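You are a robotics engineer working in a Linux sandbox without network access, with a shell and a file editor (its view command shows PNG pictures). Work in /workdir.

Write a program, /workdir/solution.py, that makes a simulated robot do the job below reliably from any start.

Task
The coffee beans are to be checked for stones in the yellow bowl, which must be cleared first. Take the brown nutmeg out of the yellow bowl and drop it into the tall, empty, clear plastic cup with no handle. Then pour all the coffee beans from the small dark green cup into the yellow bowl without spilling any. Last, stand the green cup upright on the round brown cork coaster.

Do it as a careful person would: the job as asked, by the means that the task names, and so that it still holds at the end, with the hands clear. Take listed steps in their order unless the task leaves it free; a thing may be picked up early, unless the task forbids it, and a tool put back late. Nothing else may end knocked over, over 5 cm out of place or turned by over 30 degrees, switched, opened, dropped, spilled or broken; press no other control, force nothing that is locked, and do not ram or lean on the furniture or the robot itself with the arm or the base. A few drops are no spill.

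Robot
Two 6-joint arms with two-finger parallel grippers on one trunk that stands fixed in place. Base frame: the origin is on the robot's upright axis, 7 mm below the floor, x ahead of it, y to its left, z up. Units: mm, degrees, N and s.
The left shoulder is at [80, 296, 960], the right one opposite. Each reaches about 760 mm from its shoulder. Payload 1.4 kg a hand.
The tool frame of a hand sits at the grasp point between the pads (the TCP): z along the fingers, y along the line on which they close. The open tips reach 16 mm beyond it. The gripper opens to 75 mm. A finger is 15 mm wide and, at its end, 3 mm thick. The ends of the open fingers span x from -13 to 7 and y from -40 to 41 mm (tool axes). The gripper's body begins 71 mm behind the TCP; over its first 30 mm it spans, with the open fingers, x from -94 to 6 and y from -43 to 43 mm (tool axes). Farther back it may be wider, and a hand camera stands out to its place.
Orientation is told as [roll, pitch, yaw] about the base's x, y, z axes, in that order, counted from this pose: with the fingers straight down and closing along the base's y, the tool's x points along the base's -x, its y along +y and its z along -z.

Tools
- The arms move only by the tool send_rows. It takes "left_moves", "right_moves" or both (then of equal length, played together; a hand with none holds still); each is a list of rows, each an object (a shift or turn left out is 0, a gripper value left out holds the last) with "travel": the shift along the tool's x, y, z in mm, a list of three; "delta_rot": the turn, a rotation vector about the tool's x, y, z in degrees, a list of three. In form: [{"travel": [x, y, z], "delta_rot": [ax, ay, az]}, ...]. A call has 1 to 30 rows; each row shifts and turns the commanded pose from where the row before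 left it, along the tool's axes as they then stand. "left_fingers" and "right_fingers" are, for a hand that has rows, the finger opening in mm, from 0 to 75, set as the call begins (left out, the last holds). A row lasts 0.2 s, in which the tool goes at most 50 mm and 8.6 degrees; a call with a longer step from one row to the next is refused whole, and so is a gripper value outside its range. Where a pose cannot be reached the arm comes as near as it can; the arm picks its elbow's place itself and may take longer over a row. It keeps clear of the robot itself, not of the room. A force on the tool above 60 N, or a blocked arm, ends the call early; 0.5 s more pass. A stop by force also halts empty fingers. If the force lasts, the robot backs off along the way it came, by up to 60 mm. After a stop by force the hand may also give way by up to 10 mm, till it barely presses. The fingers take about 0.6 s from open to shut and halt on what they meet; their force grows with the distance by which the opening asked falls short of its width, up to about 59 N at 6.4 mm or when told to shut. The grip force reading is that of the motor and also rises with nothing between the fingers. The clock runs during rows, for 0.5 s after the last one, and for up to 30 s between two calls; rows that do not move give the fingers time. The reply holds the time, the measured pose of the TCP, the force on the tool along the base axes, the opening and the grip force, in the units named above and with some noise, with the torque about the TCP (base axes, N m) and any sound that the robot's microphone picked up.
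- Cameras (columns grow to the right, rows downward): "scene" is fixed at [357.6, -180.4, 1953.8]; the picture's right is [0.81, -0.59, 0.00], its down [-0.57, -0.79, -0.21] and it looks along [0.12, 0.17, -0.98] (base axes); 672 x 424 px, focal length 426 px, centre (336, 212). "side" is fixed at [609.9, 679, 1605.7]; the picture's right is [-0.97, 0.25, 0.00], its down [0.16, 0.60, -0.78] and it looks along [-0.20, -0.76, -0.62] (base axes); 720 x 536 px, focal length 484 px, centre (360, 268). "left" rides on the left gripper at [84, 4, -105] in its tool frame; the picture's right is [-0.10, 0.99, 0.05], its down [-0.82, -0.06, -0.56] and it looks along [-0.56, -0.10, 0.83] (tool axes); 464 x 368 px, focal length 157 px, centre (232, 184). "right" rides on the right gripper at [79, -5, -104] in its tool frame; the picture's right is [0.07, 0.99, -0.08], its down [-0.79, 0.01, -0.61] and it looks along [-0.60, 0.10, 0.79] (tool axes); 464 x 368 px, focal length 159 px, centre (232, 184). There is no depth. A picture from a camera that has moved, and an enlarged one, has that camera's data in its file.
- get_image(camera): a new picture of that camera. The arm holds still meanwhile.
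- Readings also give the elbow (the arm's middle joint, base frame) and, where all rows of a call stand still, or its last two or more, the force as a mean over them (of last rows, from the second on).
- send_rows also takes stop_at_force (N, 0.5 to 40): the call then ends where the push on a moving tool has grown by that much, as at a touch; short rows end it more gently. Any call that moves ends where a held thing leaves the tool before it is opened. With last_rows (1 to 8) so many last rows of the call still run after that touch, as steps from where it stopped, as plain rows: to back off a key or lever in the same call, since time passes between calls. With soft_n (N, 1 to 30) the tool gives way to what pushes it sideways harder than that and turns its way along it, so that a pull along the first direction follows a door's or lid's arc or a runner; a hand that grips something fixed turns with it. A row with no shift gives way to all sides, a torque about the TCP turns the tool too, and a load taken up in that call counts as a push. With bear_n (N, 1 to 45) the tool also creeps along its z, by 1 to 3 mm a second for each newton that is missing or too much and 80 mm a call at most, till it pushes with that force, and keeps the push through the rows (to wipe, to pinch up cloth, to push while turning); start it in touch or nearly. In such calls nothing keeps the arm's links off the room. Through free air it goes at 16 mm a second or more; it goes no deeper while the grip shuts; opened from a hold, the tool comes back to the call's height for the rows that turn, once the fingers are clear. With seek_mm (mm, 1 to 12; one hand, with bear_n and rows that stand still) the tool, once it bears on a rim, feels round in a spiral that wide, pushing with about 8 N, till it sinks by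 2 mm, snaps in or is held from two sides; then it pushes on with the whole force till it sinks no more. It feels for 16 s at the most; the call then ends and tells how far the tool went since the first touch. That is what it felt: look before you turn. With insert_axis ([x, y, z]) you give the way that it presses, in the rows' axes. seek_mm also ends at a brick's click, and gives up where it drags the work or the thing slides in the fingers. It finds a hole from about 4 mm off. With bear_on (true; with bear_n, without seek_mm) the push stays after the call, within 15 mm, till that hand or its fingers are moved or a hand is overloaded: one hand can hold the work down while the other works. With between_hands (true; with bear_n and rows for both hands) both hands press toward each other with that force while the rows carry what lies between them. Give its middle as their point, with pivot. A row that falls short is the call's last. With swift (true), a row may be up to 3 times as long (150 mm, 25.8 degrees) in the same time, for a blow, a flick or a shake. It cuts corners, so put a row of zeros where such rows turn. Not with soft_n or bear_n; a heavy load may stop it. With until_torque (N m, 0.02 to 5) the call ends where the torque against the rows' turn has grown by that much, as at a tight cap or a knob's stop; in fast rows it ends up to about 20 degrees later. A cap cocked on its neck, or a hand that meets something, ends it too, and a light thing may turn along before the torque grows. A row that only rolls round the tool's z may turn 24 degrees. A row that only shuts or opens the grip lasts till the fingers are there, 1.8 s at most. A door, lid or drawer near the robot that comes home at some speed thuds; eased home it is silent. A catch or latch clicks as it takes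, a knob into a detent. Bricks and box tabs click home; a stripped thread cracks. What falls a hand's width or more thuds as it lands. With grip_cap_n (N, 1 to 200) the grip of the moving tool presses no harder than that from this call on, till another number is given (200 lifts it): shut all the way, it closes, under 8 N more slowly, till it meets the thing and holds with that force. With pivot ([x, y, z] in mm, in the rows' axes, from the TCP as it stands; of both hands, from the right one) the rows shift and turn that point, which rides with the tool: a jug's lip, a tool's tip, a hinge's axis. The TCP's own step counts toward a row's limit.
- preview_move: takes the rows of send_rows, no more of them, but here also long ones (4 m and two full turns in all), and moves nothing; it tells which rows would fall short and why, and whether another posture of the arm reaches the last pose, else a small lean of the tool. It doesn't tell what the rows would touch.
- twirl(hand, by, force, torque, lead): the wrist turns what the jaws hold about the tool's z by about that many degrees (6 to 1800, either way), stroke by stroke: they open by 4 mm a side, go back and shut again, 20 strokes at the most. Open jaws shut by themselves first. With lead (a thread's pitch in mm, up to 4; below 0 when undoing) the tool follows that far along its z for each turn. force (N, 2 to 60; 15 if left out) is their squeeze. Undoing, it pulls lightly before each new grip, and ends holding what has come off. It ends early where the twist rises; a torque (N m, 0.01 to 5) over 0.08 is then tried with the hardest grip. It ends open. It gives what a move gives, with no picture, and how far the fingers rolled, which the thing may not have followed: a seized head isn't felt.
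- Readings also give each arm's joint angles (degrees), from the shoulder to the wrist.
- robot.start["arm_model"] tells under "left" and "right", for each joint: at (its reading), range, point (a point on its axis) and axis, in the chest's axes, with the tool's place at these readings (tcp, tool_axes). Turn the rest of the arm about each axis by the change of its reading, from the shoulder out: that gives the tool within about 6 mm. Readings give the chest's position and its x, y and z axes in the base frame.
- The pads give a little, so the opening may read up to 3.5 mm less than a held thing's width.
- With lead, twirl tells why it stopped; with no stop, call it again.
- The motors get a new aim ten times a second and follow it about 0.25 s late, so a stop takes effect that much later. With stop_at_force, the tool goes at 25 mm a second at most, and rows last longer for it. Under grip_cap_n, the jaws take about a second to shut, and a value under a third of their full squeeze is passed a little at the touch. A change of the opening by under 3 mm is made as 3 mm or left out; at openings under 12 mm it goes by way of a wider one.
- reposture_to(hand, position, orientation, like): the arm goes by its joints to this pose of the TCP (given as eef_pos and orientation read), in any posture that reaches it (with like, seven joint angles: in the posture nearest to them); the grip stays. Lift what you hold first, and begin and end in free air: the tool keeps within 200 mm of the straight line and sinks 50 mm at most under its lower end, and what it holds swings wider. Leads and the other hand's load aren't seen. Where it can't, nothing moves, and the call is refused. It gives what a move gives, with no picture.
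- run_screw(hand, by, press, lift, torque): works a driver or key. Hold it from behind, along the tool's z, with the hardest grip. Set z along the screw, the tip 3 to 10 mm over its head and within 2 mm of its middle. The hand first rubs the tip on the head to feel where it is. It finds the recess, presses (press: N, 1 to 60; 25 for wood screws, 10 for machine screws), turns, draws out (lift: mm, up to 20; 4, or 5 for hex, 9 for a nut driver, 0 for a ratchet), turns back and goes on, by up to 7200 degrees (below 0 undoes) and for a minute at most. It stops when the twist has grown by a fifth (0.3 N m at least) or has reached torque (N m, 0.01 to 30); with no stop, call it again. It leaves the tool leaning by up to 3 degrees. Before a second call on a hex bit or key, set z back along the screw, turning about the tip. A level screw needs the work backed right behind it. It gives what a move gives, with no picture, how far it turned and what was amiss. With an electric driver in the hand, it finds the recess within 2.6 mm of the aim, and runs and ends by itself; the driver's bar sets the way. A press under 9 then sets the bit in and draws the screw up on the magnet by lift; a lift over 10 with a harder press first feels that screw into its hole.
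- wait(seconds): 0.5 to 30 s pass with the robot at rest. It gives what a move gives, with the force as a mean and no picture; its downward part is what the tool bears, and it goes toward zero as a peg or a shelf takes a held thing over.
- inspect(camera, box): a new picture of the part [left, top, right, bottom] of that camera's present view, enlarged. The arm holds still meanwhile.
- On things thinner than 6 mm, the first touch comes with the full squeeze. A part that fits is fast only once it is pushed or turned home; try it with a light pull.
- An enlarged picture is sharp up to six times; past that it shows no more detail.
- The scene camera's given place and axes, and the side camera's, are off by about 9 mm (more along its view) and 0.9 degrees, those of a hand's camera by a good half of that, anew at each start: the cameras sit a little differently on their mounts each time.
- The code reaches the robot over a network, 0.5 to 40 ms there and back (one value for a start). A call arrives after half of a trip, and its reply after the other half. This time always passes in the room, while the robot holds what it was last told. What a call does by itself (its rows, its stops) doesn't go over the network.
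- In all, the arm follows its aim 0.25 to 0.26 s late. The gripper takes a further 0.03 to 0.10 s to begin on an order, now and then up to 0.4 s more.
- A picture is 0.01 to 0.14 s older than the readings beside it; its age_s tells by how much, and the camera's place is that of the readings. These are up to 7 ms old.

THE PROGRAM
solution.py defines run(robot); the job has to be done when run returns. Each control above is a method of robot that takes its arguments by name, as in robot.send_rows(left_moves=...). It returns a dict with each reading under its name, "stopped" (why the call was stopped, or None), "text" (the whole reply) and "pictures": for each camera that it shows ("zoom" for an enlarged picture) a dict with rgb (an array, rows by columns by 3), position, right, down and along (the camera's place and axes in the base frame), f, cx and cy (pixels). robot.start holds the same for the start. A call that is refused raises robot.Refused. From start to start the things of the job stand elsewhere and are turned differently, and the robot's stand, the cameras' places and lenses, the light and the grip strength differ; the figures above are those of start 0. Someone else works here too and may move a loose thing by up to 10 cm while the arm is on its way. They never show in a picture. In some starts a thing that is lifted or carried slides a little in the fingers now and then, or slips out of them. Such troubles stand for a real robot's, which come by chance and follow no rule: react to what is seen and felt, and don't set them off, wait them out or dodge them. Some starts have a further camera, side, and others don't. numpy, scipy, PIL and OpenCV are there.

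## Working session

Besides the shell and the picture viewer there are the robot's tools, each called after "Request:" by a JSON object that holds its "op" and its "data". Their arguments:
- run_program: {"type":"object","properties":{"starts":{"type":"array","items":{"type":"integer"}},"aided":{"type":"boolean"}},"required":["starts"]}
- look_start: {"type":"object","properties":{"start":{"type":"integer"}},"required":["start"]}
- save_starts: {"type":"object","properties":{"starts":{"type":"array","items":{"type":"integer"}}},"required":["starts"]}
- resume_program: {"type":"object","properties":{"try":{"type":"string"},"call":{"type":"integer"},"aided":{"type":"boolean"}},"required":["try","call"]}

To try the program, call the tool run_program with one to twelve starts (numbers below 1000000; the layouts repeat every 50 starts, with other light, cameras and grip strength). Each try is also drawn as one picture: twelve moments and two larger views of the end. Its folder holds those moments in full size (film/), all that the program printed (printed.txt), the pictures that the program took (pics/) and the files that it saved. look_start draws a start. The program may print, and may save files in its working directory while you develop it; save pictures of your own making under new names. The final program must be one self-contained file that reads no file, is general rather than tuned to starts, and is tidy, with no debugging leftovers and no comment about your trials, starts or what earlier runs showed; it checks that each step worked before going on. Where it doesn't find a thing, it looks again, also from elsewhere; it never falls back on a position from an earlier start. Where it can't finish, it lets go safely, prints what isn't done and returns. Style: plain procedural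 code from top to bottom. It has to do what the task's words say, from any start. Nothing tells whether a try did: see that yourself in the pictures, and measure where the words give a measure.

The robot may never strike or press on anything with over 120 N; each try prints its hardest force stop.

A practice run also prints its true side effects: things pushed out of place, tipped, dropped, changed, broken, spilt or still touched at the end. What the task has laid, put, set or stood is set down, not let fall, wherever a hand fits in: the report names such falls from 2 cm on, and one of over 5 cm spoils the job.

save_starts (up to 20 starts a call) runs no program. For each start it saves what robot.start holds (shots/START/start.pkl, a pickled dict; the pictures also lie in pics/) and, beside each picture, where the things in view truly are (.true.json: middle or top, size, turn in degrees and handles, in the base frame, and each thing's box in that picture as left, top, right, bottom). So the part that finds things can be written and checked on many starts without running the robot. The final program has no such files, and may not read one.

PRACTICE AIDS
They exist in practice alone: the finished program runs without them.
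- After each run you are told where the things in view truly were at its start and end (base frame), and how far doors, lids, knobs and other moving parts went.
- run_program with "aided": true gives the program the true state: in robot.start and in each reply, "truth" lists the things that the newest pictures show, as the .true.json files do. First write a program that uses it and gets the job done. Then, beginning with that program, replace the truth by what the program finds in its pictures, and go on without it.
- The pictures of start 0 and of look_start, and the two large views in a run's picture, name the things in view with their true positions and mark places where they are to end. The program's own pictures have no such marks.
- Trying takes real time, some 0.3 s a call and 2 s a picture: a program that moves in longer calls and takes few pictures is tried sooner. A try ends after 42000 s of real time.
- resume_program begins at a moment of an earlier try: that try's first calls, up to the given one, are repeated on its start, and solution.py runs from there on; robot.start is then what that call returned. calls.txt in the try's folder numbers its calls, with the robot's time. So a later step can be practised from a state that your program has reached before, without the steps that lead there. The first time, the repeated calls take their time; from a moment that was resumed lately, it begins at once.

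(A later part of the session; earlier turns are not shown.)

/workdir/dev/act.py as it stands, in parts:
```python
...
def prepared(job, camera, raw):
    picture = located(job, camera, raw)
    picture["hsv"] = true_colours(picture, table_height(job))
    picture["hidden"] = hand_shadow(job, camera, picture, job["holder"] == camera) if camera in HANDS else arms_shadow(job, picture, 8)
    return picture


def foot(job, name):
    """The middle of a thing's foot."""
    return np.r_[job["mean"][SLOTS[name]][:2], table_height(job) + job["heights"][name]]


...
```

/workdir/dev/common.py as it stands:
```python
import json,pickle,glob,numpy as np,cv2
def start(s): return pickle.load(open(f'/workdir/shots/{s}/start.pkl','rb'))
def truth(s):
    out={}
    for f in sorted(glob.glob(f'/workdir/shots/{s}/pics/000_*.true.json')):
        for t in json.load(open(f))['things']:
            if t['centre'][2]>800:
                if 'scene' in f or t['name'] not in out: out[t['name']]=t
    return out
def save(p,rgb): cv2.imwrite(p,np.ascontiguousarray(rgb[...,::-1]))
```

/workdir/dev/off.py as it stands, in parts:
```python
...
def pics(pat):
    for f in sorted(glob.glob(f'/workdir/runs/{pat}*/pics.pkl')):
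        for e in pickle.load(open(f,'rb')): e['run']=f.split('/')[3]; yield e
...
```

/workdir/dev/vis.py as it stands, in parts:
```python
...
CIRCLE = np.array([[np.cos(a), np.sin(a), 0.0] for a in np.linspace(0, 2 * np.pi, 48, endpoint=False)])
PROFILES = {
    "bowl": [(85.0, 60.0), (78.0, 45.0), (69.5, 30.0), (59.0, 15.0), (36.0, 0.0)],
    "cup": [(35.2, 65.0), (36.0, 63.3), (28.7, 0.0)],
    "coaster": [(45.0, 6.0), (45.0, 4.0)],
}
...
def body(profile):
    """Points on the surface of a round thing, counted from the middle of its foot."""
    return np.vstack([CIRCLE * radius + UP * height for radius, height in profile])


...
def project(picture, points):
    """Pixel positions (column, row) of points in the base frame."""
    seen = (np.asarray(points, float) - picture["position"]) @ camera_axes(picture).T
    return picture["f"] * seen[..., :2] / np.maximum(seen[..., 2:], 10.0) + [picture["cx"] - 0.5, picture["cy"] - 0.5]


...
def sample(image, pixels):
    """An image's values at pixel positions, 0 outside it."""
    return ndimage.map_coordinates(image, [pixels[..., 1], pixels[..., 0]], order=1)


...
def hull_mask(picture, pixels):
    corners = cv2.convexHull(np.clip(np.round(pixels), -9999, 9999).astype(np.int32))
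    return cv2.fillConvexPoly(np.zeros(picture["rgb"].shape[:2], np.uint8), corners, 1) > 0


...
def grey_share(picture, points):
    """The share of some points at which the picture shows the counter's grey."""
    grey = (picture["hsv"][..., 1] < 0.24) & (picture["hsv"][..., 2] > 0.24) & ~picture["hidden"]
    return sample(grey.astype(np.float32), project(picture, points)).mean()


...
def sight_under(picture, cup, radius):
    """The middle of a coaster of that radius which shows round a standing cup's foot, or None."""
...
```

```bash
cd /workdir/dev && cat act.py
```

```text
# ---------------------------------------------------------------- moving

GRIP_FORCE = 30
FRICTION = np.array([0.22, 0.0, 0.4, 0.37, 0.33, 0.27])  # degrees by which each joint trails its aim
FRICTION_BY_REACH = np.array([0, 1.7, 0, 0, 0, 0])  # this and the sags: degrees for each metre of lever
ARM_SAG = np.array([0, 0.4, -0.2, 0, 0, 0])
HAND_SAG = np.array([0, 0, 0, 0.9, 0.9, 0])
CUP_SAG = np.array([0, 0.8, 0.45, 5.5, 3.2, 0])
FINGER_TIP = np.array([7.0, 1.0, 16.0])  # a shut finger's corner nearest the hand camera, in tool axes


def table_height(job):
    return job["mean"][0]


def as_true(job, hand, tcp, axes):
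    """The true tool poses that go with readings, as far as the cameras tell."""
    error = job["mean"][SLOTS[hand]]
    return tcp + error[3:], turn(error[:3]) @ axes


def hand_pose(job, hand):
    return as_true(job, hand, *read_pose(job["reply"], hand))


def as_read(job, hand, tcp, axes):
    """The readings that go with true tool poses."""
    error = job["mean"][SLOTS[hand]]
    return tcp - error[3:], turn(error[:3]).T @ axes


def slack(job, hand, tcp, axes):
    return arm_slack(job["arms"][hand], *as_read(job, hand, tcp, axes))


def opening(job, hand):
    return job["reply"][hand + "_width"]


def straight(start, goal, mm=30.0, degrees=6.0):
    """Poses along a straight line, no farther apart than given."""
    twist = turn_of(start[1].T @ goal[1])
    count = int(max(np.linalg.norm(goal[0] - start[0]) / mm, np.linalg.norm(twist) / degrees)) + 1
    return [(start[0] + (goal[0] - start[0]) * k / count, start[1] @ turn(twist * k / count)) for k in range(1, count + 1)]


def motor_aim(job, hand, pose):
    """The aim that brings the tool to a reading: ahead of it by what friction holds back, above it by what the load pulls down."""
    arm = job["arms"][hand]
    angles, _, (_, cuff, _, _) = solve_arm(arm, *pose)
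    job["leads"][hand] = np.clip(job["leads"][hand] + (angles - solve_arm(arm, *job["aims"][hand])[0]) / 0.1, -1, 1)
    job["aims"][hand] = pose
    reach = np.linalg.norm((cuff - arm["base"])[:2]) / 1000
    levers = np.degrees(tool_pose(arm, angles)[0] - tool_pose(arm, angles + np.eye(6))[0])[:, 2] / 1000
    sag = reach * ARM_SAG + levers * (HAND_SAG + CUP_SAG * (job["holder"] == hand))
    angles = angles + job["leads"][hand] * (FRICTION + reach * FRICTION_BY_REACH) - sag
    angles[2] = max(angles[2], arm["zero"][2] + 5)
    tcp, axes = tool_pose(arm, np.clip(angles, arm["range"][:, 0] + 0.5, arm["range"][:, 1] - 0.5))
    return tcp[0], axes[0]


def send(job, hand, poses, **options):
    """Lead the tool through poses given as readings. Tells whether it got through unstopped."""
    rows = []
    for pose in poses:
        for tcp, axes in straight(job["sent"][hand], motor_aim(job, hand, pose), 48.0, 8.4):
            last_tcp, last_axes = job["sent"][hand]
            rows.append({"travel": (last_axes.T @ (tcp - last_tcp)).tolist(), "delta_rot": turn_of(last_axes.T @ axes).tolist()})
            job["sent"][hand] = tcp, axes
    for first in range(0, len(rows), 30):
        reply = job["reply"] = job["robot"].send_rows(**{hand + "_moves": rows[first:first + 30]}, **options)
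        if reply["stopped"] or "out of reach" in reply["text"]:
            job["aims"][hand] = job["sent"][hand] = read_pose(reply, hand)
            return False
    return True


def follow(job, hand, poses):
    """Lead the tool through true poses."""
    return send(job, hand, [as_read(job, hand, *pose) for pose in poses])


def move(job, hand, tcp, axes, mm=10.0, within=3.5, corrections=3):
    """Go straight to a pose, by so many mm a row, and work off what is left. Tells whether the tool got there."""
    going = follow(job, hand, straight(as_true(job, hand, *job["aims"][hand]), (tcp, axes), mm))
    outward = unit((tcp - job["arms"][hand]["base"]) * [1, 1, 0])
    stretched = np.clip(1.2 - solve_arm(job["arms"][hand], *job["aims"][hand])[1] / 40, 0, 1)
    offset = np.zeros(3)
    for _ in range(corrections):
        miss = tcp - hand_pose(job, hand)[0]
        miss -= stretched * (miss @ outward) * outward  # a stretched arm answers a small step outward with a jump in height
        if not going or np.linalg.norm(miss * [2, 2, 1]) < within or np.linalg.norm(miss) > within + 9:
            break
        offset = np.clip(offset + 0.7 * miss, -12, 12)
        going = follow(job, hand, [(tcp + offset, axes)])
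    return going and np.linalg.norm(tcp - hand_pose(job, hand)[0]) < within + 9


def set_fingers(job, hand, width, force=200, rows=2):
    send(job, hand, [job["aims"][hand]] * rows, **{hand + "_fingers": width}, grip_cap_n=force)
    return opening(job, hand)


# ---------------------------------------------------------------- looking

def hand_shadow(job, hand, picture, with_cup):
    """The pixels of a hand camera that its own gripper covers, with a margin."""
    tcp, axes = hand_pose(job, hand)
    half = opening(job, hand) / 2
    finger = np.array([[9, -2, 18], [9, 5, 18], [-8, -2, 18], [-8, 5, 18], [9, -2, -58], [9, 32, -45], [-95, -2, -48], [-95, 32, -48]])
    slide = np.array([[x, y, z] for x in (9, -95) for y in (-half - 32, half + 32) for z in (-54, -70)])
    parts = [(finger + [0, half, 0]) * [1, side, 1] for side in (-1, 1)] + [slide]
    if with_cup:
        parts.append(placed(np.add(PROFILES["cup"], [2, 0]), job["held"]))
    return np.any([hull_mask(picture, project(picture, tcp + part @ axes.T)) for part in parts], 0)


def arms_shadow(job, picture, margin):
    """The pixels of a fixed camera that the arms cover, with a margin in mm."""
    mask = np.zeros(picture["rgb"].shape[:2], np.uint8)
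    for hand in HANDS:
        middles, radii = robot_balls(job, hand, *hand_pose(job, hand), tool_balls(job, hand))
        sizes = (radii + margin) * picture["f"] / np.maximum((middles - picture["position"]) @ picture["along"], 100)
        for pixel, size in zip(np.clip(project(picture, middles), -9999, 9999), sizes):
            cv2.circle(mask, (int(pixel[0]), int(pixel[1])), int(size), 1, -1)
    return mask > 0


def located(job, camera, raw):
    """A picture with its camera's place corrected by what is known of its errors."""
    pivot = raw["position"]
    if camera in HANDS:
        pivot, axes = read_pose(job["reply"], camera)
        raw = dict(raw, position=raw["position"] + axes @ job["mounts"][camera])
    return dict(corrected(raw, job["mean"][SLOTS[camera]], pivot), pivot=pivot)


def shoot(job, camera, around=None):
    """A new picture as the camera gives it: the whole view, or enlarged round some points."""
    robot = job["robot"]
    if around is not None:
        view = robot.start["pictures"][camera]
        if camera in HANDS:
            (old_tcp, old_axes), (tcp, axes) = read_pose(robot.start, camera), read_pose(job["reply"], camera)
            view = corrected(view, np.r_[turn_of(axes @ old_axes.T), tcp - old_tcp], old_tcp)
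        pixels = project(located(job, camera, view), around)
        full = np.array(view["rgb"].shape[1::-1], float)
        size = full * max((np.ptp(pixels, axis=0) / full).max(), 1 / 6)
        if size[0] < 0.9 * full[0]:
            corner = np.clip((pixels.min(0) + pixels.max(0) - size) / 2, 0, full - size)
            return robot.inspect(camera=camera, box=[int(v) for v in np.r_[corner, corner + size]])["pictures"]["zoom"]
    return robot.get_image(camera=camera)["pictures"][camera]


def prepared(job, camera, raw):
    picture = located(job, camera, raw)
    picture["hsv"] = true_colours(picture, table_height(job))
    picture["hidden"] = hand_shadow(job, camera, picture, job["holder"] == camera) if camera in HANDS else arms_shadow(job, picture, 8)
    return picture


def foot(job, name):
    """The middle of a thing's foot."""
    return np.r_[job["mean"][SLOTS[name]][:2], table_height(job) + job["heights"][name]]


def loosened(covariance, slot, spreads):
    extra = np.zeros(len(covariance))
    extra[SLOTS[slot]] = np.square(spreads)
    return covariance + np.diag(extra)


def forget(job, name, height=0.0):
    """Take it that a thing may be anywhere."""
    job["known"].discard(name)
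    job["heights"][name] = height
    job["covariance"] = loosened(job["covariance"], name, [300, 300, 0])


def may_stand(job, name, points):
    """Tells for points whether they are on the counter and near enough to where a thing was last seen."""
    leeway = 160 + 3 * np.sqrt(np.diag(job["covariance"])[SLOTS[name]][0])
    near = np.linalg.norm(points[..., :2] - foot(job, name)[:2], axis=-1) < leeway
    return near & in_work_area(points) & (job["counter"][map_cell(points)] > 0)


def reconcile(job, camera, pivot, sightings):
    """Update the estimate by the likeliest account of a picture: all stands as before, or a thing was moved or badly seen."""
    accounts = [(*fuse(job["mean"], job["covariance"], camera, pivot, sightings, job["heights"]), sightings)]
    for name in sightings if accounts[0][2] > 20 else ():
        free = loosened(job["covariance"], name, [80, 80, 0])
        mean, covariance, cost = fuse(job["mean"], free, camera, pivot, sightings, job["heights"])
        accounts.append((mean, covariance, cost + 14, sightings))
        others = {other: fit for other, fit in sightings.items() if other != name}
        free = sum(loosened(0 * free, other, [80, 80, 0]) for other in others) + job["covariance"]
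        for before, price in ((job["covariance"], 35), (free, 50)):
            mean, covariance, cost = fuse(job["mean"], before, camera, pivot, others, job["heights"])
            accounts.append((mean, covariance, cost + price, others))
    if len(accounts) > 4:
        free = sum(loosened(0 * free, name, [80, 80, 0]) for name in sightings) + job["covariance"]
        mean, covariance, cost = fuse(job["mean"], free, camera, pivot, sightings, job["heights"])
        accounts.append((mean, covariance, cost + 28, sightings))
    job["mean"], job["covariance"], _, trusted = min(accounts, key=lambda account: account[2])
    return trusted


def look(job, camera, names, around=None):
    """Take a picture and update the estimate from it. Gives the located picture, with the names of what it shows."""
    raw = shoot(job, camera, around)
    covariance = job["covariance"]
    if camera in HANDS:
        tcp, axes = read_pose(job["reply"], camera)
        gone = np.linalg.norm(tcp - job["looked_from"][camera][0])
        turned = np.linalg.norm(turn_of(axes.T @ job["looked_from"][camera][1]))
        drift = np.repeat([0.1 + 0.002 * gone + 0.025 * turned, 0.7 + 0.02 * gone + 0.07 * turned], 3)
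        covariance = loosened(covariance, camera, drift)
        job["looked_from"][camera] = (tcp, axes)
    spread = np.sqrt(np.diag(covariance))
    doubt = (3 * spread[SLOTS[camera]][5] + 2 * spread[0], 3 * np.radians(spread[SLOTS[camera]][:2].max()))
    picture = prepared(job, camera, raw)
    sightings = {name: sight(picture, name, foot(job, name)[2], partial(may_stand, job, name), doubt) for name in names}
    sightings = {name: fit for name, fit in sightings.items() if fit}
    for name in sightings:
        covariance = loosened(covariance, name, [1.5, 1.5, 0.002])
    job["covariance"] = covariance
    if sightings:
        sightings = reconcile(job, camera, picture["pivot"], sightings)
    job["known"].update(sightings)
    return dict(picture, **located(job, camera, raw), shows=sightings)


def find_tip(picture, other, point):
    """A fingertip's pixel in a picture, given another in which that finger stands elsewhere; None if unclear."""
    near, behind = (cv2.GaussianBlur(p["rgb"].astype(np.float32), (0, 0), 0.8).max(2) + 8 for p in (picture, other))
    behind = sample(behind, project(other, other["position"] + 500 * rays(picture, pixel_grid(picture)))) + 1
    ratio = near / behind
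    ratio /= np.median(ratio[:len(ratio) // 4])
    expected, reach = project(picture, point), 0.13 * picture["f"]
    window = (np.abs(pixel_grid(picture) - expected - [0, reach / 2]) < [reach, 1.5 * reach]).all(-1)
    patches = blobs(window & (ratio < 0.72), 0.05 * reach ** 2)
    if not patches:
        return None
    top = patches[0][patches[0][:, 1] <= patches[0][:, 1].min() + 1]
    tip = np.array([top[:, 0].mean(), top[:, 1].min() - 0.5])
    backdrop = sample(behind, tip + CIRCLE[:, :2] * 0.15 * reach)
    return tip if backdrop.min() > 70 and np.abs(tip - expected).max() < 0.9 * reach else None


def sight_tips(job, hand):
    """The fingertips that the hand camera can make out, shut and open: for each the picture, its place, the tool axes and its pixel."""
    sights = []
    for width in (0, 75):
        half = set_fingers(job, hand, width) / 2
        tcp, axes = hand_pose(job, hand)
        picture = located(job, hand, shoot(job, hand, tcp + np.array([[7, -58, 16], [7, 58, 16]]) @ axes.T))
        for side in (-1, 1) if width else (0,):
            sights.append((picture, tcp + axes @ ((FINGER_TIP + [0, half, 0]) * [1, side, 1]), axes))
    pixels = [find_tip(picture, sights[0 if k else 1][0], tip) for k, (picture, tip, _) in enumerate(sights)]
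    return {k: (*sights[k], pixel) for k, pixel in enumerate(pixels) if pixel is not None}


def fit_mount(tips):
    """The shift of a hand camera, in tool axes, that explains where it sees the fingertips; None if none does."""
    def misfit(shift):
        return np.ravel([(project(picture, tip - axes @ shift) - pixel) / picture["f"] for picture, tip, axes, pixel in tips])

    fit = least_squares(misfit, np.zeros(3))
    return fit.x if np.abs(fit.fun).max() < 0.009 and np.linalg.norm(fit.x) < 18 else None


def new_job(robot):
    """Everything that the steps share: the arms, their aims, the last reply and the estimate."""
    arms = {hand: build_arm(robot.start, hand) for hand in HANDS}
    poses = {hand: read_pose(robot.start, hand) for hand in HANDS}
    mean, covariance = first_belief(arms["left"]["base"][2])
    return {"robot": robot, "reply": robot.start, "fixed": [camera for camera in ("scene", "side") if camera in robot.start["pictures"]],
            "arms": arms, "aims": dict(poses), "sent": dict(poses), "leads": {hand: np.zeros(6) for hand in HANDS},
            "looked_from": dict(poses), "mounts": {hand: np.zeros(3) for hand in HANDS},
            "mean": mean, "covariance": covariance, "heights": dict.fromkeys(THINGS, 0.0), "known": set(),
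            "clutter": [], "counter": np.ones(MAP_CELLS.shape[:2]), "holder": None, "held": None}


def heading_to(job, hand, point):
    way = point - job["arms"][hand]["base"]
    return np.degrees(np.arctan2(way[1], way[0]))
```

```bash
cd /workdir/dev && cat vis.py
```

```text
# ---------------------------------------------------------------- pictures

CIRCLE = np.array([[np.cos(a), np.sin(a), 0.0] for a in np.linspace(0, 2 * np.pi, 48, endpoint=False)])
PROFILES = {
    "bowl": [(85.0, 60.0), (78.0, 45.0), (69.5, 30.0), (59.0, 15.0), (36.0, 0.0)],
    "cup": [(35.2, 65.0), (36.0, 63.3), (28.7, 0.0)],
    "coaster": [(45.0, 6.0), (45.0, 4.0)],
}
SIZE_SPREAD = {"bowl": 0.01, "cup": 0.01, "coaster": 0.06, "shaker": 0.01, "nutmeg": 0.01}
THINGS = tuple(SIZE_SPREAD)
NUTMEG_MIDDLE = 9.0
SHAKER_RINGS = [(44.0, 50.0), (41.0, 3.0)]
SHAKER_TOP = (50.0, 151.0)
BOWL_FLOOR = 4.0
COASTER_TOP = 6.0
CUP_HEIGHT = 65.0
MAP_STEP = 8.0
MAP_CELLS = np.stack(np.meshgrid(np.arange(200, 1000, MAP_STEP), np.arange(-760, 760, MAP_STEP), indexing="ij"), -1)


def body(profile):
    """Points on the surface of a round thing, counted from the middle of its foot."""
    return np.vstack([CIRCLE * radius + UP * height for radius, height in profile])


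def camera_axes(picture):
    return np.array([picture["right"], picture["down"], picture["along"]], float)


def project(picture, points):
    """Pixel positions (column, row) of points in the base frame."""
    seen = (np.asarray(points, float) - picture["position"]) @ camera_axes(picture).T
    return picture["f"] * seen[..., :2] / np.maximum(seen[..., 2:], 10.0) + [picture["cx"] - 0.5, picture["cy"] - 0.5]


def rays(picture, pixels):
    flat = (np.asarray(pixels, float) - [picture["cx"] - 0.5, picture["cy"] - 0.5]) / picture["f"]
    return picture["along"] + flat @ camera_axes(picture)[:2]


def on_level(picture, pixels, height):
    """Where the pixels' rays meet a level plane; rays that miss it end far away."""
    way = rays(picture, pixels)
    drop = max(picture["position"][2] - height, 5.0)
    return picture["position"] + way * drop / np.maximum(-way[..., 2:], 1e-4)


def pixel_grid(picture):
    rows, columns = picture["rgb"].shape[:2]
    return np.dstack(np.meshgrid(np.arange(columns), np.arange(rows)))


def in_picture(picture, pixels, border=0):
    rows, columns = picture["rgb"].shape[:2]
    return ((pixels >= border) & (pixels <= [columns - 1 - border, rows - 1 - border])).all(-1)


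def sample(image, pixels):
    """An image's values at pixel positions, 0 outside it."""
    return ndimage.map_coordinates(image, [pixels[..., 1], pixels[..., 0]], order=1)


def in_work_area(points):
    return (points[..., 0] > 280) & (points[..., 0] < 880) & (np.abs(points[..., 1]) < 680)


def true_colours(picture, table):
    """Hue, saturation and brightness after taking out the colour cast and the dimness that the grey counter shows."""
    smooth = cv2.GaussianBlur(picture["rgb"].astype(np.float32), (0, 0), 0.7)
    spots = on_level(picture, pixel_grid(picture), table)
    greys = smooth[in_work_area(spots) & (spots[..., 0] > 380)]
    greys = greys[(greys.max(1) < 245) & (greys.min(1) > 60) & (greys.min(1) > 0.7 * greys.max(1))]
    if len(greys) > 500:
        cast = np.median(greys / greys.mean(1, keepdims=True), 0)
        smooth *= cast.min() / cast * np.clip(165 / np.median(greys), 1, 1.9)
    return cv2.cvtColor(smooth / 255, cv2.COLOR_RGB2HSV)


def colour_masks(picture, name, reach):
    """The pixels that may belong to a thing, and those of its typical colour; dull ones count within a reach of these."""
    hue, strength, light = np.moveaxis(picture["hsv"], -1, 0)
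    if name == "cup":
        green = (hue > 72) & (hue < 175) & (strength > 0.24) & (strength * light > 0.03)
        blue_rim = (hue >= 175) & (hue < 260) & (strength > 0.24) & (light < 0.6)
        way = rays(picture, pixel_grid(picture))
        from_above = -way[..., 2] > 1.2 * np.hypot(way[..., 0], way[..., 1])
        near = cv2.distanceTransform(1 - cv2.medianBlur(green.astype(np.uint8), 5), cv2.DIST_L2, 3) < reach
        beans = (light < 0.2) & from_above & near
        glossy = (hue > 80) & (hue < 160) & (strength > 0.17) & (light < 0.6) & near
        return green | (blue_rim | beans | glossy) & ~picture["hidden"], green
    if name == "coaster":
        tan = (hue > 15) & (hue < 58) & (strength > 0.26) & (light > 0.42)
        return tan, tan & (strength < 0.65)
    yellow = (hue > 15) & (hue < 64) & (strength > 0.36) & (strength * light > 0.2)
    return yellow, yellow & (strength > 0.62)


def blobs(mask, least):
    """Outer contours of a mask's patches, largest first."""
    mask = cv2.medianBlur(mask.astype(np.uint8), 3)
    contours = cv2.findContours(mask, cv2.RETR_EXTERNAL, cv2.CHAIN_APPROX_NONE)[0]
    return sorted((c[:, 0] for c in contours if cv2.contourArea(c) >= least), key=cv2.contourArea, reverse=True)


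def hull_area(pixels):
    return cv2.contourArea(cv2.convexHull(pixels.astype(np.float32)))


def hull_mask(picture, pixels):
    corners = cv2.convexHull(np.clip(np.round(pixels), -9999, 9999).astype(np.int32))
    return cv2.fillConvexPoly(np.zeros(picture["rgb"].shape[:2], np.uint8), corners, 1) > 0


def outside_by(pixels, shape):
    """How far pixels lie outside the convex outline of other pixels."""
    hull = shape[cv2.convexHull(shape.astype(np.float32), returnPoints=False)[:, 0]].astype(float)
    edges = np.roll(hull, -1, 0) - hull
    normals = np.stack([edges[:, 1], -edges[:, 0]], 1) / (np.linalg.norm(edges, axis=1, keepdims=True) + 1e-9)
    return (pixels @ normals.T - (hull * normals).sum(1)).max(1)


def placed(profile, pose):
    """Surface points of a round thing whose pose is the middle of its foot and the way its axis points."""
    axis = unit(pose[3:])
    across = unit(np.cross(axis, [0.6, 0.8, 0.0]))
    return pose[:3] + body(profile) @ np.array([across, np.cross(axis, across), axis])


def fit_outline(picture, name, contour, axis, axis_spread):
    """Fit a round thing to a contour. Gives its pose, how much of its outline is matched, and the fit's linear model."""
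    edge = contour[(outside_by(contour, contour) > -1.2) & in_picture(picture, contour, 2)].astype(float)
    if len(edge) < 12:
        return None
    edge = edge[::max(1, len(edge) // 70)]
    way = rays(picture, (contour.min(0) + contour.max(0)) / 2)
    depth = 400.0
    for _ in range(4):
        pose = np.r_[picture["position"] + way * depth - axis * PROFILES[name][0][1] / 2, axis]
        depth *= np.sqrt(hull_area(project(picture, placed(PROFILES[name], pose))) / hull_area(contour))
    noise = np.hypot(0.5, 0.4 * picture["f"] / max(depth, 50.0))

    def misfit(change):
        return (outside_by(edge, project(picture, placed(PROFILES[name], pose + change))) + 0.5) / noise

    def softened(change, softness):
        gaps = misfit(change)
        return np.r_[gaps / (1 + gaps ** 2 / 2) ** softness * np.sqrt(20 / len(gaps)), change[3:] / axis_spread]

    scale = [1, 1, 1, 0.02, 0.02, 0.02]
    fit = least_squares(softened, np.zeros(6), args=(0.25,), x_scale=scale, max_nfev=25, ftol=1e-3)
    fit = least_squares(softened, fit.x, args=(0.4,), x_scale=scale, max_nfev=15, ftol=1e-3)
    gaps = misfit(fit.x)
    good = np.abs(gaps) < 2.5
    slopes = np.stack([(misfit(fit.x + step) - gaps) / step.sum() for step in np.diag(scale) * 0.05], 1)
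    shape = project(picture, placed(PROFILES[name], pose + fit.x))
    around = contour[np.abs(outside_by(contour, shape) + 0.5) < 3.5 * noise]
    corners = cv2.convexHull(shape.astype(np.float32))[:, 0]
    lengths = np.linalg.norm(np.roll(corners, 1, 0) - corners, axis=1)
    in_view = sample(1 - picture["hidden"].astype(np.float32), (np.roll(corners, 1, 0) + corners) / 2) > 0.5
    length = max(lengths[in_view].sum(), min(0.5 * lengths.sum(), 350))
    areas = [(hull_mask(picture, pixels) & ~picture["hidden"]).sum() + 1 for pixels in (contour, shape)]

    # Shade and blur shift a whole outline at once, so its points do not count as independent.
    weight = np.sqrt(8 / max(good.sum(), 8))
    gaps, slopes = gaps[good] * weight, slopes[good] * weight
    loose = 1.7 if name == "cup" else 1.0
    common = np.c_[slopes * [0.7, 0.7, 0.7, 0.02 * loose, 0.02 * loose, 0.02 * loose], slopes[:, :3] @ way * depth * 0.012 * loose]
    blunt = np.linalg.inv(np.linalg.cholesky(np.eye(len(gaps)) + common @ common.T + (weight * 0.7 / noise) ** 2))
    return {"pose": pose + fit.x, "eye": picture["position"], "match": 1.1 * len(around) / length,
            "fill": areas[0] / areas[1], "gaps": blunt @ gaps, "slopes": blunt @ slopes}


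def coloured_patches(picture, name, reach):
    """Contours of the larger patches that have a thing's colour."""
    possible, typical = colour_masks(picture, name, reach)
    joined = cv2.morphologyEx(possible.astype(np.uint8), cv2.MORPH_CLOSE, np.ones((3, 3), np.uint8))
    share = {"cup": 0.15, "bowl": 0.3, "coaster": 0.7}[name]
    return [contour for contour in blobs(joined, 60)[:14] if typical[hull_mask(picture, contour)].mean() > share]


def grey_share(picture, points):
    """The share of some points at which the picture shows the counter's grey."""
    grey = (picture["hsv"][..., 1] < 0.24) & (picture["hsv"][..., 2] > 0.24) & ~picture["hidden"]
    return sample(grey.astype(np.float32), project(picture, points)).mean()


def sight_round(picture, name, level, allowed, doubt):
    """Find the bowl, the cup or the coaster standing on a level; doubt is the camera's error in mm and radians."""
    best = None
    for contour in coloured_patches(picture, name, 50 * picture["f"] / max(picture["position"][2] - level, 100.0)):
        if not in_work_area(on_level(picture, contour, level)).any():
            continue
        fit = fit_outline(picture, name, contour, UP, 0.03)
        if fit is None or not allowed(fit["pose"]) or fit["match"] < 0.55 or not 0.7 < fit["fill"] < 1.15:
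            continue
        away = fit["pose"][:3] - picture["position"]
        if name != "cup" and angle_between(away + UP * PROFILES[name][0][1], -UP) > 72:
            continue
        if name == "coaster" and grey_share(picture, placed([(56.0, 0.0)], fit["pose"])) < 0.15:
            continue  # a tan patch with no counter round it belongs to the floor or the furniture
        leeway = 8 + doubt[0] + doubt[1] * np.hypot(*away[:2]) + (0.08 + 1.5 * SIZE_SPREAD[name]) * abs(away[2])
        if abs(fit["pose"][2] - level) < leeway and angle_between(fit["pose"][3:], UP) < 15:
            if best is None or fit["match"] > best["match"]:
                best = fit
    return best


def bearing(picture, middle, height, noise, match):
    """A sighting that tells only the line of sight to a point that is some height above a thing's foot."""
    across = np.linalg.svd([middle - picture["position"]])[2][1:] / noise
    return {"pose": np.r_[middle - UP * height, UP], "eye": picture["position"], "match": match,
            "gaps": np.zeros(2), "slopes": np.c_[across, np.zeros((2, 3))]}


def sight_nutmeg(picture, level, allowed):
    """Find the nutmeg: a compact, sharply bounded patch of its size that is redder than the bowl and the counter."""
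    hue, strength, light = np.moveaxis(picture["hsv"], -1, 0)
    ball = 12.5 * (CIRCLE @ about([1, 0, 0], np.arange(0, 180, 30))).reshape(-1, 3)
    best = None
    for yellowest, palest in [(h, s) for h in range(24, 46, 2) for s in (0.22, 0.38)]:
        brown = (hue > 3) & (hue < yellowest) & (strength > palest) & (light > 0.1) & ~picture["hidden"]
        brownish = ((hue > 3) & (hue < yellowest + 3) & (strength > 0.7 * palest)).astype(np.float32)
        for contour in blobs(brown, 30)[:25]:
            middle = on_level(picture, (contour.min(0) + contour.max(0)) / 2, level + NUTMEG_MIDDLE)
            size = hull_area(contour) / max(hull_area(project(picture, middle + ball)), 1)
            in_view = in_picture(picture, contour, 3).all() and angle_between(picture["position"] - middle, UP) < 60
            if not in_view or not allowed(middle) or not 0.55 < size < 1.7:
                continue
            patch = hull_mask(picture, contour)
            border = sample(brownish, contour.mean(0) + 1.4 * (contour - contour.mean(0))).mean()
            sides = cv2.minAreaRect(contour)[1]
            match = brown[patch].mean() * min(size, 1 / size) ** 0.5 * min(1, 1.5 * min(sides) / max(sides)) * (1 - 0.6 * border)
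            if np.percentile((light * strength)[patch], 75) > 0.1 and np.median(hue[patch]) > 12 and match > (best["match"] if best else 0.6):
                best = bearing(picture, middle, NUTMEG_MIDDLE, 2.0, match)
                best["turn"] = cv2.minAreaRect(on_level(picture, contour, middle[2])[:, :2].astype(np.float32))[2]
    return best


def sight_shaker(picture, level, allowed):
    """Find the tall clear cup by the two dark rings round its lower part."""
    grey = cv2.GaussianBlur(picture["rgb"].astype(np.float32).mean(2), (0, 0), 0.6)
    size = 2 * int(6 * picture["f"] / max(picture["position"][2] - level, 150.0)) + 3
    around = cv2.morphologyEx(grey, cv2.MORPH_CLOSE, cv2.getStructuringElement(cv2.MORPH_ELLIPSE, (size, size)))
    plain = cv2.medianBlur(picture["hsv"][..., 1], 5) < 0.3
    lines = np.clip(1 - grey / (around + 1) - 0.03, 0, 0.3) / 0.3 * (around > 70) * plain
    rings = body(SHAKER_RINGS)[::2]
    spots = np.stack(np.meshgrid(np.arange(300, 820, 3.0), np.arange(-670, 670, 3.0), level), -1).reshape(-1, 3)
    spots = spots[allowed(spots) & in_picture(picture, project(picture, spots)) & ((spots - picture["position"]) @ picture["along"] > 50)]
    best = None
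    for first in range(0, len(spots), 8000):
        part = spots[first:first + 8000]
        scores = np.sqrt(sample(lines, project(picture, part[:, None] + rings)).reshape(len(part), 2, -1).mean(2).prod(1))
        if scores.max() > (best["match"] if best else 0.43):
            best = bearing(picture, part[scores.argmax()] + UP * 26, 26, 3.0, scores.max())
    return best


def sight_under(picture, cup, radius):
    """The middle of a coaster of that radius which shows round a standing cup's foot, or None."""
    hue, strength, light = np.moveaxis(picture["hsv"], -1, 0)
    votes = np.where((hue > 15) & (hue < 58) & (strength > 0.28) & (strength < 0.7) & (light > 0.25), 1, -1).astype(np.float32)
    votes[picture["hidden"] | hull_mask(picture, project(picture, cup + body(np.add(PROFILES["cup"], [2, 0]))))] = 0
    offsets = np.stack(np.meshgrid(np.arange(-120.0, 121), np.arange(-120.0, 121), 0), -1)[:, :, 0]
    away = np.linalg.norm(offsets, axis=-1)
    scores = cv2.filter2D(sample(votes, project(picture, cup + offsets)), -1, np.float32(away < radius)) * (away < 70)
    return cup + offsets.reshape(-1, 3)[scores.argmax()] if scores.max() > 150 else None


def bean_area(picture, pose):
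    """How many square mm of the green inside of a cup, seen from above, are covered by something dark brown."""
    per_mm = picture["f"] / np.linalg.norm(pose[:3] - picture["position"])
    red, green, _ = np.moveaxis(cv2.GaussianBlur(picture["rgb"].astype(np.float32), (0, 0), per_mm), -1, 0)
    inside = hull_mask(picture, project(picture, placed([(27.0, CUP_HEIGHT)], pose)))
    return (inside & (red > green) & (red < np.percentile(green[inside], 70))).sum() / per_mm ** 2


def sight(picture, name, level, allowed, doubt):
    """Find a thing on a level, among the places that the function allowed accepts."""
    if name in PROFILES:
        return sight_round(picture, name, level, allowed, doubt)
    return sight_nutmeg(picture, level, allowed) if name == "nutmeg" else sight_shaker(picture, level, allowed)


# ---------------------------------------------------------------- the estimate of where things and cameras are

SLOTS = {"table": slice(0, 1), "bowl": slice(1, 4), "cup": slice(4, 7), "coaster": slice(7, 10), "shaker": slice(10, 13),
         "nutmeg": slice(13, 16), "scene": slice(16, 22), "side": slice(22, 28), "left": slice(28, 34), "right": slice(34, 40)}


def first_belief(shoulder_height):
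    """Mean and covariance of the counter's height, each thing's x, y and size, and each camera's turn and shift."""
    mean, spread = np.zeros(40), np.zeros(40)
    mean[0], spread[0] = shoulder_height - 80, 10
    for name in THINGS:
        mean[SLOTS[name]], spread[SLOTS[name]] = [0, 0, 1], [900, 900, SIZE_SPREAD[name]]
    for camera in ("scene", "side"):
        spread[SLOTS[camera]] = [0.7, 0.7, 0.7, 8, 8, 14]
    for hand in HANDS:
        spread[SLOTS[hand]] = [3, 3, 3, 8, 8, 8]
    return mean, np.diag(spread ** 2)


def corrected(picture, error, pivot):
    """The picture with its camera turned about the pivot and shifted by the camera's error."""
    twist = turn(error[:3])
    right, down, along = camera_axes(picture) @ twist.T
    position = pivot + twist @ (picture["position"] - pivot) + error[3:]
    return dict(picture, position=position, right=right, down=down, along=along)


def fuse(mean, covariance, camera, pivot, sightings, heights):
    """Update the estimate with one picture's sightings. Gives mean, covariance and how badly they disagreed."""
    before = mean[SLOTS[camera]]
    root = np.linalg.cholesky(covariance)

    def misfit(steps):
        state = mean + root @ steps
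        error = state[SLOTS[camera]]
        back = turn(before[:3]) @ turn(error[:3]).T
        parts = [steps]
        for name, fit in sightings.items():
            x, y, size = state[SLOTS[name]]
            foot = back @ (np.array([x, y, state[0] + heights[name]]) - pivot - error[3:]) + pivot + before[3:]
            pose = np.r_[fit["eye"] + (foot - fit["eye"]) / size, back @ UP * np.linalg.norm(fit["pose"][3:])]
            parts.append(fit["gaps"] + fit["slopes"] @ (pose - fit["pose"]))
        return np.concatenate(parts)

    fit = least_squares(misfit, np.zeros(len(mean)), method="lm", max_nfev=400, ftol=1e-4)
    return mean + root @ fit.x, root @ np.linalg.inv(fit.jac.T @ fit.jac) @ root.T, 2 * fit.cost
```

```bash
cd /workdir/dev && cat show.py harness.py an2.py && python3 show.py 025_start1035 3 560 150 151 152 157 177 179
```

```text
exec(open('off.py').read())
ns=list(map(int,sys.argv[4:]));ims=[]
for e in pics(sys.argv[1]):
    if e['n'] in ns:
        im=e['pic']['rgb'].copy();cv2.putText(im,f"{e['n']} {e['cam']}",(3,18),0,.6,(255,0,0),2);ims.append(im)
grid(ims,int(sys.argv[2]),int(sys.argv[3]))


# ======== development harness
import pickle as _pk, traceback as _tb, types as _ty, time as _time
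np.set_printoptions(precision=1, suppress=True, linewidth=220)
_L = {"f": None, "T": {}, "pics": [], "rows": [], "n": 0, "job": None}
def _log(*a):
    print(*a, file=_L["f"], flush=True)
def _true(n):
    t = _L["T"].get({"bowl": "yellow bowl", "cup": "coffee bean cup", "shaker": "shaker cup"}.get(n, n))
    return None if t is None else np.array(t["centre"])
def _wrap(robot, name):
    def call(**kw):
        r = getattr(robot, name)(**kw); _L["n"] += 1
        for t in r.get("truth") or []:
            o = _L["T"].get(t["name"])
            if o and t["centre"][2] > 800 and not (t["name"] == "nutmeg" and any(9 < r.get(h + "_width", _L["job"]["reply"][h + "_width"]) < 47 for h in HANDS)) and not (t["name"] == "coffee bean cup" and _L["job"]["holder"]) and np.linalg.norm(np.array(o["centre"]) - t["centre"]) > 2.5: _log("   !! moved", t["name"], o["centre"], t["centre"])
            _L["T"][t["name"]] = t
        if name == "send_rows":
            h = "left" if "left_moves" in kw else "right"
            extra = [l for l in r["text"].split("\n") if not l.startswith(("left_", "right_", "t:", "chest", "left joints", "right joints"))]
            p, R = read_pose(r, h); j = _L["job"]; a = j["aims"][h]; c = _L["T"].get("coffee bean cup"); note = ""
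            _L["rows"].append({"h": h, "rows": kw[h + "_moves"], "aim": j["sent"][h], "want": a, "pose": (p, R), "q": np.delete(r[h + "_joint angles"], 2), "arm": j["arms"][h], "F": r[h + "_wrist_force"], "holder": j["holder"], "stopped": r["stopped"], "n": _L["n"]})
            if j["holder"] == h and c:
                tp, tR = as_true(j, h, p, R); ax = tR @ j["held"][3:]; mid = tp + tR @ j["held"][:3] + 32.5 * ax
                note = f"cuperr{(np.array(c['centre']) - _true('bowl') - mid + foot(j, 'bowl') + 30.5 * UP).round().astype(int)} tilt {c['tilt']}/{angle_between(ax, UP):.0f}"
                lip = placed([(34, 65)], np.r_[np.array(c['centre']) - 32.5 * ax, ax]); lip = lip[lip[:, 2].argmin()] - _true('bowl') + 30.5 * UP
                if c["tilt"] > 60: note += f" lip{lip.round().astype(int)}"
            _log(f"#{_L['n']} {h[0]} t{r['t']:.0f} n{len(kw[h+'_moves'])}", p.round().astype(int), "e", (p - a[0]).round().astype(int), "q", np.delete(np.round(r[h + "_joint angles"]), 2).astype(int), "F", int(np.linalg.norm(r[h + "_wrist_force"])), "w", r[h + "_width"],
                 kw.get(h + "_fingers", ""), r["stopped"] or "", extra or "", note)
        for k, p in (r.get("pictures") or {}).items():
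            j = _L["job"]
            _L["pics"].append({"n": _L["n"], "cam": kw.get("camera"), "pic": p, "truth": dict(_L["T"]), "job": _pk.loads(_pk.dumps({k: ({a: b for a, b in v.items() if a not in ("pictures", "truth")} if k == "reply" else v) for k, v in j.items() if k != "robot"}))})
        return r
    return call
_new_job, _look, _fuse, _run = new_job, look, fuse, run
def new_job(robot):
    _L["job"] = _new_job(robot); return _L["job"]
def fuse(*a):
    r = _fuse(*a); _L["costs"].append(round(r[2])); return r
def look(job, camera, *a, **k):
    _L["costs"] = []; p = _look(job, camera, *a, **k); m = job["mean"]
    _log(f"#{_L['n']} LOOK", camera, " ".join(f"{n}({f['match']:.2f}){foot(job, n)[:2] - (0 if _true(n) is None else _true(n)[:2])}x{m[SLOTS[n]][2]:.3f}" for n, f in p["shows"].items()), "z", round(m[0], 1), "err", m[SLOTS[camera]], _L["costs"])
    return p
def _short(v):
    if callable(v): return "f"
    if isinstance(v, np.ndarray): return str(v) if v.size < 8 else "arr"
    if isinstance(v, dict): return "{" + ",".join(f"{k}:{_short(x)}" for k, x in v.items()) + "}" if len(v) < 9 and "rgb" not in v and "gaps" not in v else "."
    if isinstance(v, (tuple, list)): return "(" + ",".join(map(_short, v)) + ")" if len(v) < 6 else f"list{len(v)}"
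    return f"{v:.2f}" if isinstance(v, (float, np.floating)) else str(v)[:40]
def _trace(name):
    f = globals()[name]
    def g(*a, **k):
        t = _time.process_time(); r = f(*a, **k); _log("  ==", name, _short(a[1:]), "->", _short(r), _L["job"]["held"] * [1, 1, 1, 57, 57, 57] if name == "measure_held_cup" and r else "", f"{_time.process_time()-t:.1f}s"); return r
    globals()[name] = g
for _n in "calibrate_mount settle find take_nutmeg drop_nutmeg take_cup measure_held_cup pour set_cup_down approach beans_left off_centre shift_seen lower_and_let_go travel choose_grip choose_stopover survey clear_bowl pour_beans stand_cup nutmeg_in_shaker".split():
    if _n in globals(): _trace(_n)
def run(robot):
    _L["f"] = open("log.txt", "w"); _L["T"] = {t["name"]: t for t in robot.start.get("truth") or []}
    proxy = _ty.SimpleNamespace(start=robot.start, Refused=robot.Refused, **{n: _wrap(robot, n) for n in ("send_rows", "get_image", "inspect", "wait", "preview_move")})
    try:
        _run(proxy)
    except Exception:
        _log(_tb.format_exc()); print(_tb.format_exc()[-100:])
    finally:
        _pk.dump(_L["pics"], open("pics.pkl", "wb")); _pk.dump(_L["rows"], open("rows.pkl", "wb"))
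import sys,glob,re,numpy as np
for d in sorted(glob.glob('/workdir/runs/'+sys.argv[1]+'*')):
    out=[];pos={};w={};held=None;n=0
    for l in open(d+'/log.txt'):
        m=re.match(r'#(\d+)',l)
        if m:n=m[1]
        for nm,v in re.findall(r'(\w+)\([\d.]+\)\[([^\]]*)\]',l):
            v=np.array(v.split(),float)
            if nm in pos and np.linalg.norm(v-pos[nm])>14: out.append(f'#{n} {nm} jump {np.linalg.norm(v-pos[nm]):.0f}')
            pos[nm]=v
        m=re.match(r'#\d+ ([lr]) t\d+ n(\d+) .* e \[([^\]]*)\].* w ([\d.]+) (\d*)',l)
        if m:
            if not m[5] and m[1] in w and abs(w[m[1]]-float(m[4]))>.6: out.append(f'#{n} w{w[m[1]]}>{m[4]}')
            w[m[1]]=float(m[4]);e=np.array(m[3].split(),int)
            if int(m[2])<30 and np.linalg.norm(e)>11: out.append(f'#{n} e{e.tolist()}')
        if '== measure_held_cup () -> True' in l:
            h=np.array(re.search(r'\[([^\]]*)\]',l)[1].split(),float)
            if held is not None and np.linalg.norm(h-held)>5: out.append(f'#{n} slid{(h-held)[[0,2,3,5]].round().astype(int).tolist()}')
            held=h
        if '== take_cup' in l: out.append('take'+l.split('(')[1][0].upper()+('p' if '[-' in l.replace('[ ','[') else 'r'));pos.pop('cup',0)
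        if '== take_nutmeg' in l: pos.pop('nutmeg',0)
        if '== pour (' in l: out.append('pour')
        if '== off_centre' in l and float(l.split()[-2])<100: out.append('off'+l.split()[-2][:-3])
        if 'lower_and' in l: held=None
        if (re.search(r'-> (False|None)',l) and not re.search('choose_|calibrate|beans_left',l)) or 'beans_left () -> True' in l: out.append(f'#{n} '+l.split()[1]+l.split()[2][:14]+'='+l.split('-> ')[1][0])
        if re.search('Error|out of reach|stop|block|slip|left the|leaves|thud',l) and 'choose_' not in l and ' 42  ' not in l: out.append(f'#{n} '+l[-110:].strip())
    print(d.split('start')[-1],'|','; '.join(out).replace(', ',',')[:int(sys.argv[2]) if len(sys.argv)>2 else 700])
```

View /workdir/dev/m.png

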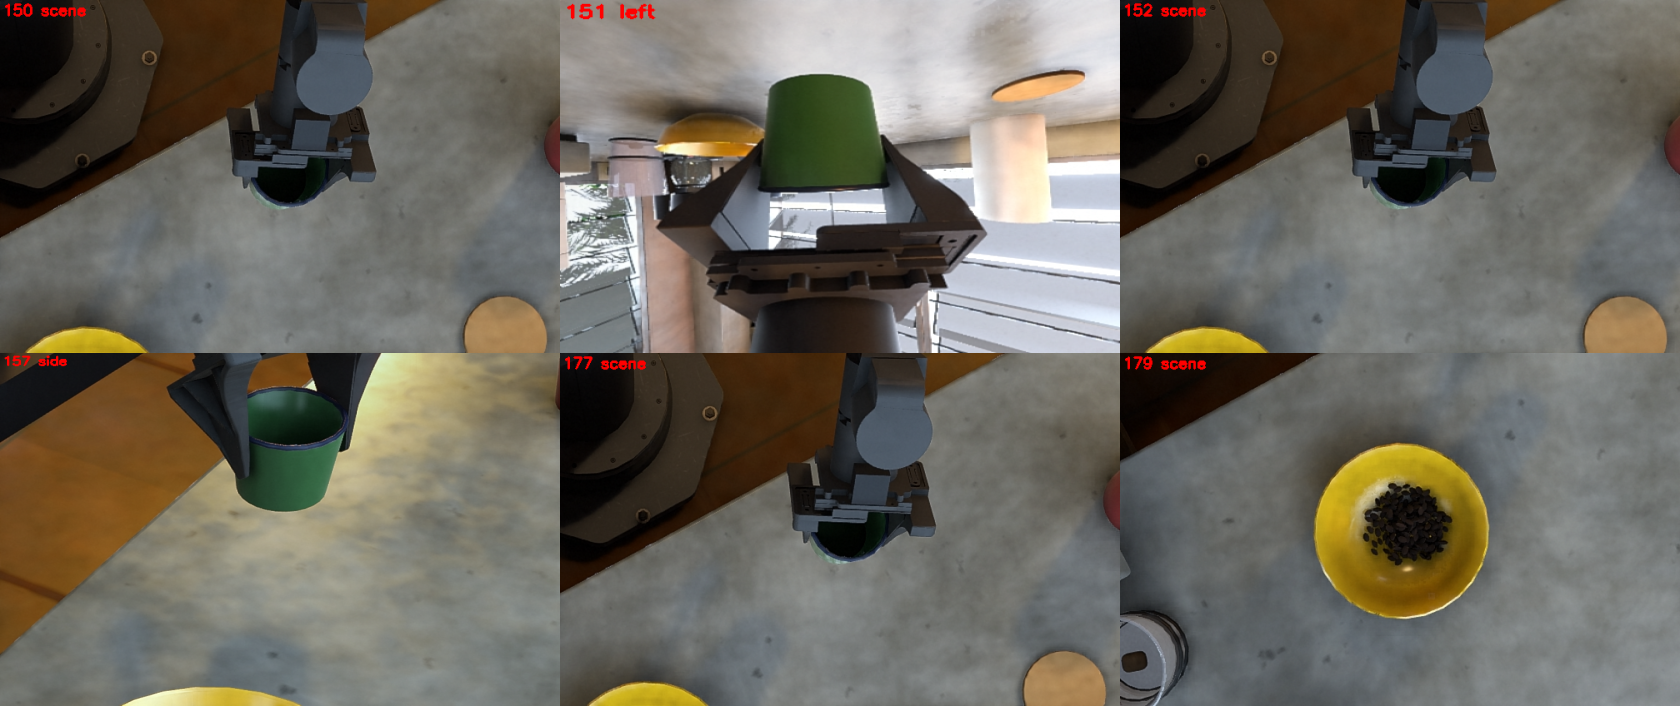

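```bash
cd /workdir/dev && cat off.py t14.py ed.py b.sh; ls /workdir/runs | wc -l; du -sh /workdir/runs
```

```text
from common import *
import time,sys,types,os
for f in ('kin.py','vis.py','act.py','plan.py','steps.py'):
    if os.path.exists(f): exec(compile(open(f).read(),f,'exec'))
np.set_printoptions(precision=1,suppress=True,linewidth=220)
NM={'bowl':'yellow bowl','cup':'coffee bean cup','coaster':'coaster','shaker':'shaker cup','nutmeg':'nutmeg'}
def room(s):
    T=truth(s);b=np.array(T['yellow bowl']['centre']);R=turn([0,0,T['yellow bowl']['yaw']+86])
    return {n:((b+R@(np.array(p+(0,))-[557,-72,0]))[:2],r,h) for n,p,r,h in[('tin',(519,497),45,90),('jug',(716,478),52,150),('handle',(640,473),15,130),('roll',(884,289),58,240),('frother',(812,-419),60,150)]}
def scene_job(s,true=False):
    d=start(s);job=new_job(types.SimpleNamespace(start=d,get_image=lambda camera:d))
    look(job,'scene',list(PROFILES));p=look(job,'scene',['shaker']);map_clutter(job,p)
    if true:
        T=truth(s);job['known']=set(THINGS);job['mean'][0]=T['yellow bowl']['foot_top_z'][0]
        for n in THINGS: job['mean'][SLOTS[n]][:2]=T[NM[n]]['centre'][:2]
    return job,p
def pics(pat):
    for f in sorted(glob.glob(f'/workdir/runs/{pat}*/pics.pkl')):
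        for e in pickle.load(open(f,'rb')): e['run']=f.split('/')[3]; yield e
def grid(ims,cols,w,name='m.png'):
    h=int(w*ims[0].shape[0]/ims[0].shape[1]);ims=[cv2.resize(i,(w,h),interpolation=cv2.INTER_AREA) for i in ims]
    ims+=[0*ims[0]]*(-len(ims)%cols);save(name,np.vstack([np.hstack(ims[i:i+cols]) for i in range(0,len(ims),cols)]))
exec(open('off.py').read())
for d in sorted(glob.glob(f'../runs/{sys.argv[1]}*')):
    e=[e for e in pics(d.split('/')[-1]) if e['cam']=='scene'][-1];job=e['job'];p=prepared(job,'scene',e['pic'])
    m=sight_under(p,foot(job,'cup'),45*job['mean'][9]);T=e['truth']
    print(d[-3:],None if m is None else (m-foot(job,'cup'))[:2],np.subtract(T['coaster']['centre'],T['coffee bean cup']['centre'])[:2],end='; ')
def sub(f,a,b):
    s=open(f).read(); assert s.count(a)==1,(f,s.count(a),a); open(f,'w').write(s.replace(a,b))
def cut(f,a,b,new):
    s=open(f).read(); i=s.index(a); j=s.index(b,i) if b else len(s); open(f,'w').write(s[:i]+new+s[j:])
cd /workdir/dev; cat kin.py vis.py act.py plan.py steps.py $1 > ../solution.py; python3 -m py_compile ../solution.py
68
8.0G	/workdir/runs
```

```bash
cd /workdir/dev && df -h /workdir | tail -1 && cat > t20.py <<'E'
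exec(open('off.py').read())
import re
for d in sorted(glob.glob('../runs/02[1-5]*')):
    L=open(d+'/log.txt').read().split('\n');ns=[]
    for i,l in enumerate(L):
        if '== off_centre' in l:
            j=i-1;c=[]
            while 'find (cup)' not in L[j]:
                if L[j].startswith('#'): c.insert(0,int(L[j].split()[0][1:]))
                j-=1
            ns+=c[:2]
    out=[]
    for e in pics(d.split('/')[-1]):
        if e['n'] in ns[:4]:
            job=e['job'];p=prepared(job,e['cam'],e['pic']);r=45*job['mean'][9]
            m=sight_under(p,foot(job,'cup'),r)
            if m is None: out.append(f"{e['cam'][:2]}-");continue
            ring=m+CIRCLE*(r+10)
            h,s,v=np.moveaxis(p['hsv'],-1,0);tan=((h>15)&(h<58)&(s>.28)&(s<.7)&(v>.25)).astype(np.float32)
            vis=1-(p['hidden']|hull_mask(p,project(p,foot(job,'cup')+body(np.add(PROFILES['cup'],[2,0]))))).astype(np.float32)
            inn=m+body([(k,0) for k in np.arange(5,r-2,2)])
            a=sample(vis,project(p,inn));
            out.append(f"{e['cam'][:2]} off{np.linalg.norm(m-foot(job,'cup')):.0f} grey{grey_share(p,ring):.2f} tan{sample(tan,project(p,ring)).mean():.2f} fill{(sample(tan,project(p,inn))*a).sum()/a.sum():.2f}")
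    print(d[-13:],'; '.join(out))
E
python3 t20.py
```

```text
/dev/vda        252G  9.7G   72G  12% /
021_start1000 sc-; si-; sc off4 grey0.84 tan0.00 fill0.96
021_start1001 sc off4 grey0.83 tan0.00 fill1.00
021_start1002 sc off12 grey1.00 tan0.00 fill1.00
021_start1003 sc off3 grey1.00 tan0.00 fill0.99
021_start1004 sc-; si-; sc off4 grey1.00 tan0.00 fill0.99
021_start1005 sc off3 grey0.89 tan0.00 fill0.99
021_start1006 sc off4 grey0.78 tan0.00 fill1.00
021_start1007 sc off6 grey0.79 tan0.00 fill0.97
021_start1009 sc off2 grey0.77 tan0.00 fill0.93
021_start1010 sc off5 grey0.65 tan0.01 fill1.00
022_start1011 
022_start1013 
022_start1014 sc off4 grey0.75 tan0.00 fill1.00
022_start1015 sc off8 grey0.75 tan0.00 fill1.00
022_start1017 sc off8 grey0.73 tan0.00 fill1.00
022_start1018 sc off1 grey0.88 tan0.00 fill0.99
022_start1019 sc off4 grey0.75 tan0.00 fill1.00
022_start1020 sc off1 grey0.77 tan0.00 fill0.99
022_start1021 sc off10 grey0.61 tan0.00 fill0.86
022_start1022 sc off4 grey0.69 tan0.00 fill0.98
022_start1023 sc off6 grey0.75 tan0.00 fill0.93
022_start1024 sc off10 grey0.81 tan0.00 fill0.99
023_start1011 sc-; si-; sc-; si-
023_start1013 sc off9 grey0.75 tan0.00 fill0.90
024_start1011 sc off6 grey0.79 tan0.00 fill1.00
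025_start1025 sc off7 grey0.83 tan0.00 fill1.00
025_start1026 sc off3 grey0.75 tan0.00 fill1.00
025_start1027 sc off2 grey0.77 tan0.00 fill1.00
025_start1028 sc off3 grey0.77 tan0.00 fill1.00
025_start1029 sc off14 grey0.77 tan0.00 fill1.00; sc off11 grey0.80 tan0.00 fill1.00
025_start1030 sc off6 grey0.77 tan0.00 fill0.51
025_start1031 sc-; si-; sc off7 grey0.77 tan0.00 fill1.00
025_start1032 sc off7 grey0.75 tan0.00 fill1.00
025_start1033 sc off7 grey0.71 tan0.00 fill0.74
025_start1034 sc off4 grey0.73 tan0.00 fill1.00
025_start1035 sc-; si off28 grey0.66 tan0.04 fill0.88; sc-; si off24 grey0.54 tan0.00 fill0.91
025_start1036 sc-; si-; sc off6 grey0.78 tan0.00 fill1.00
```

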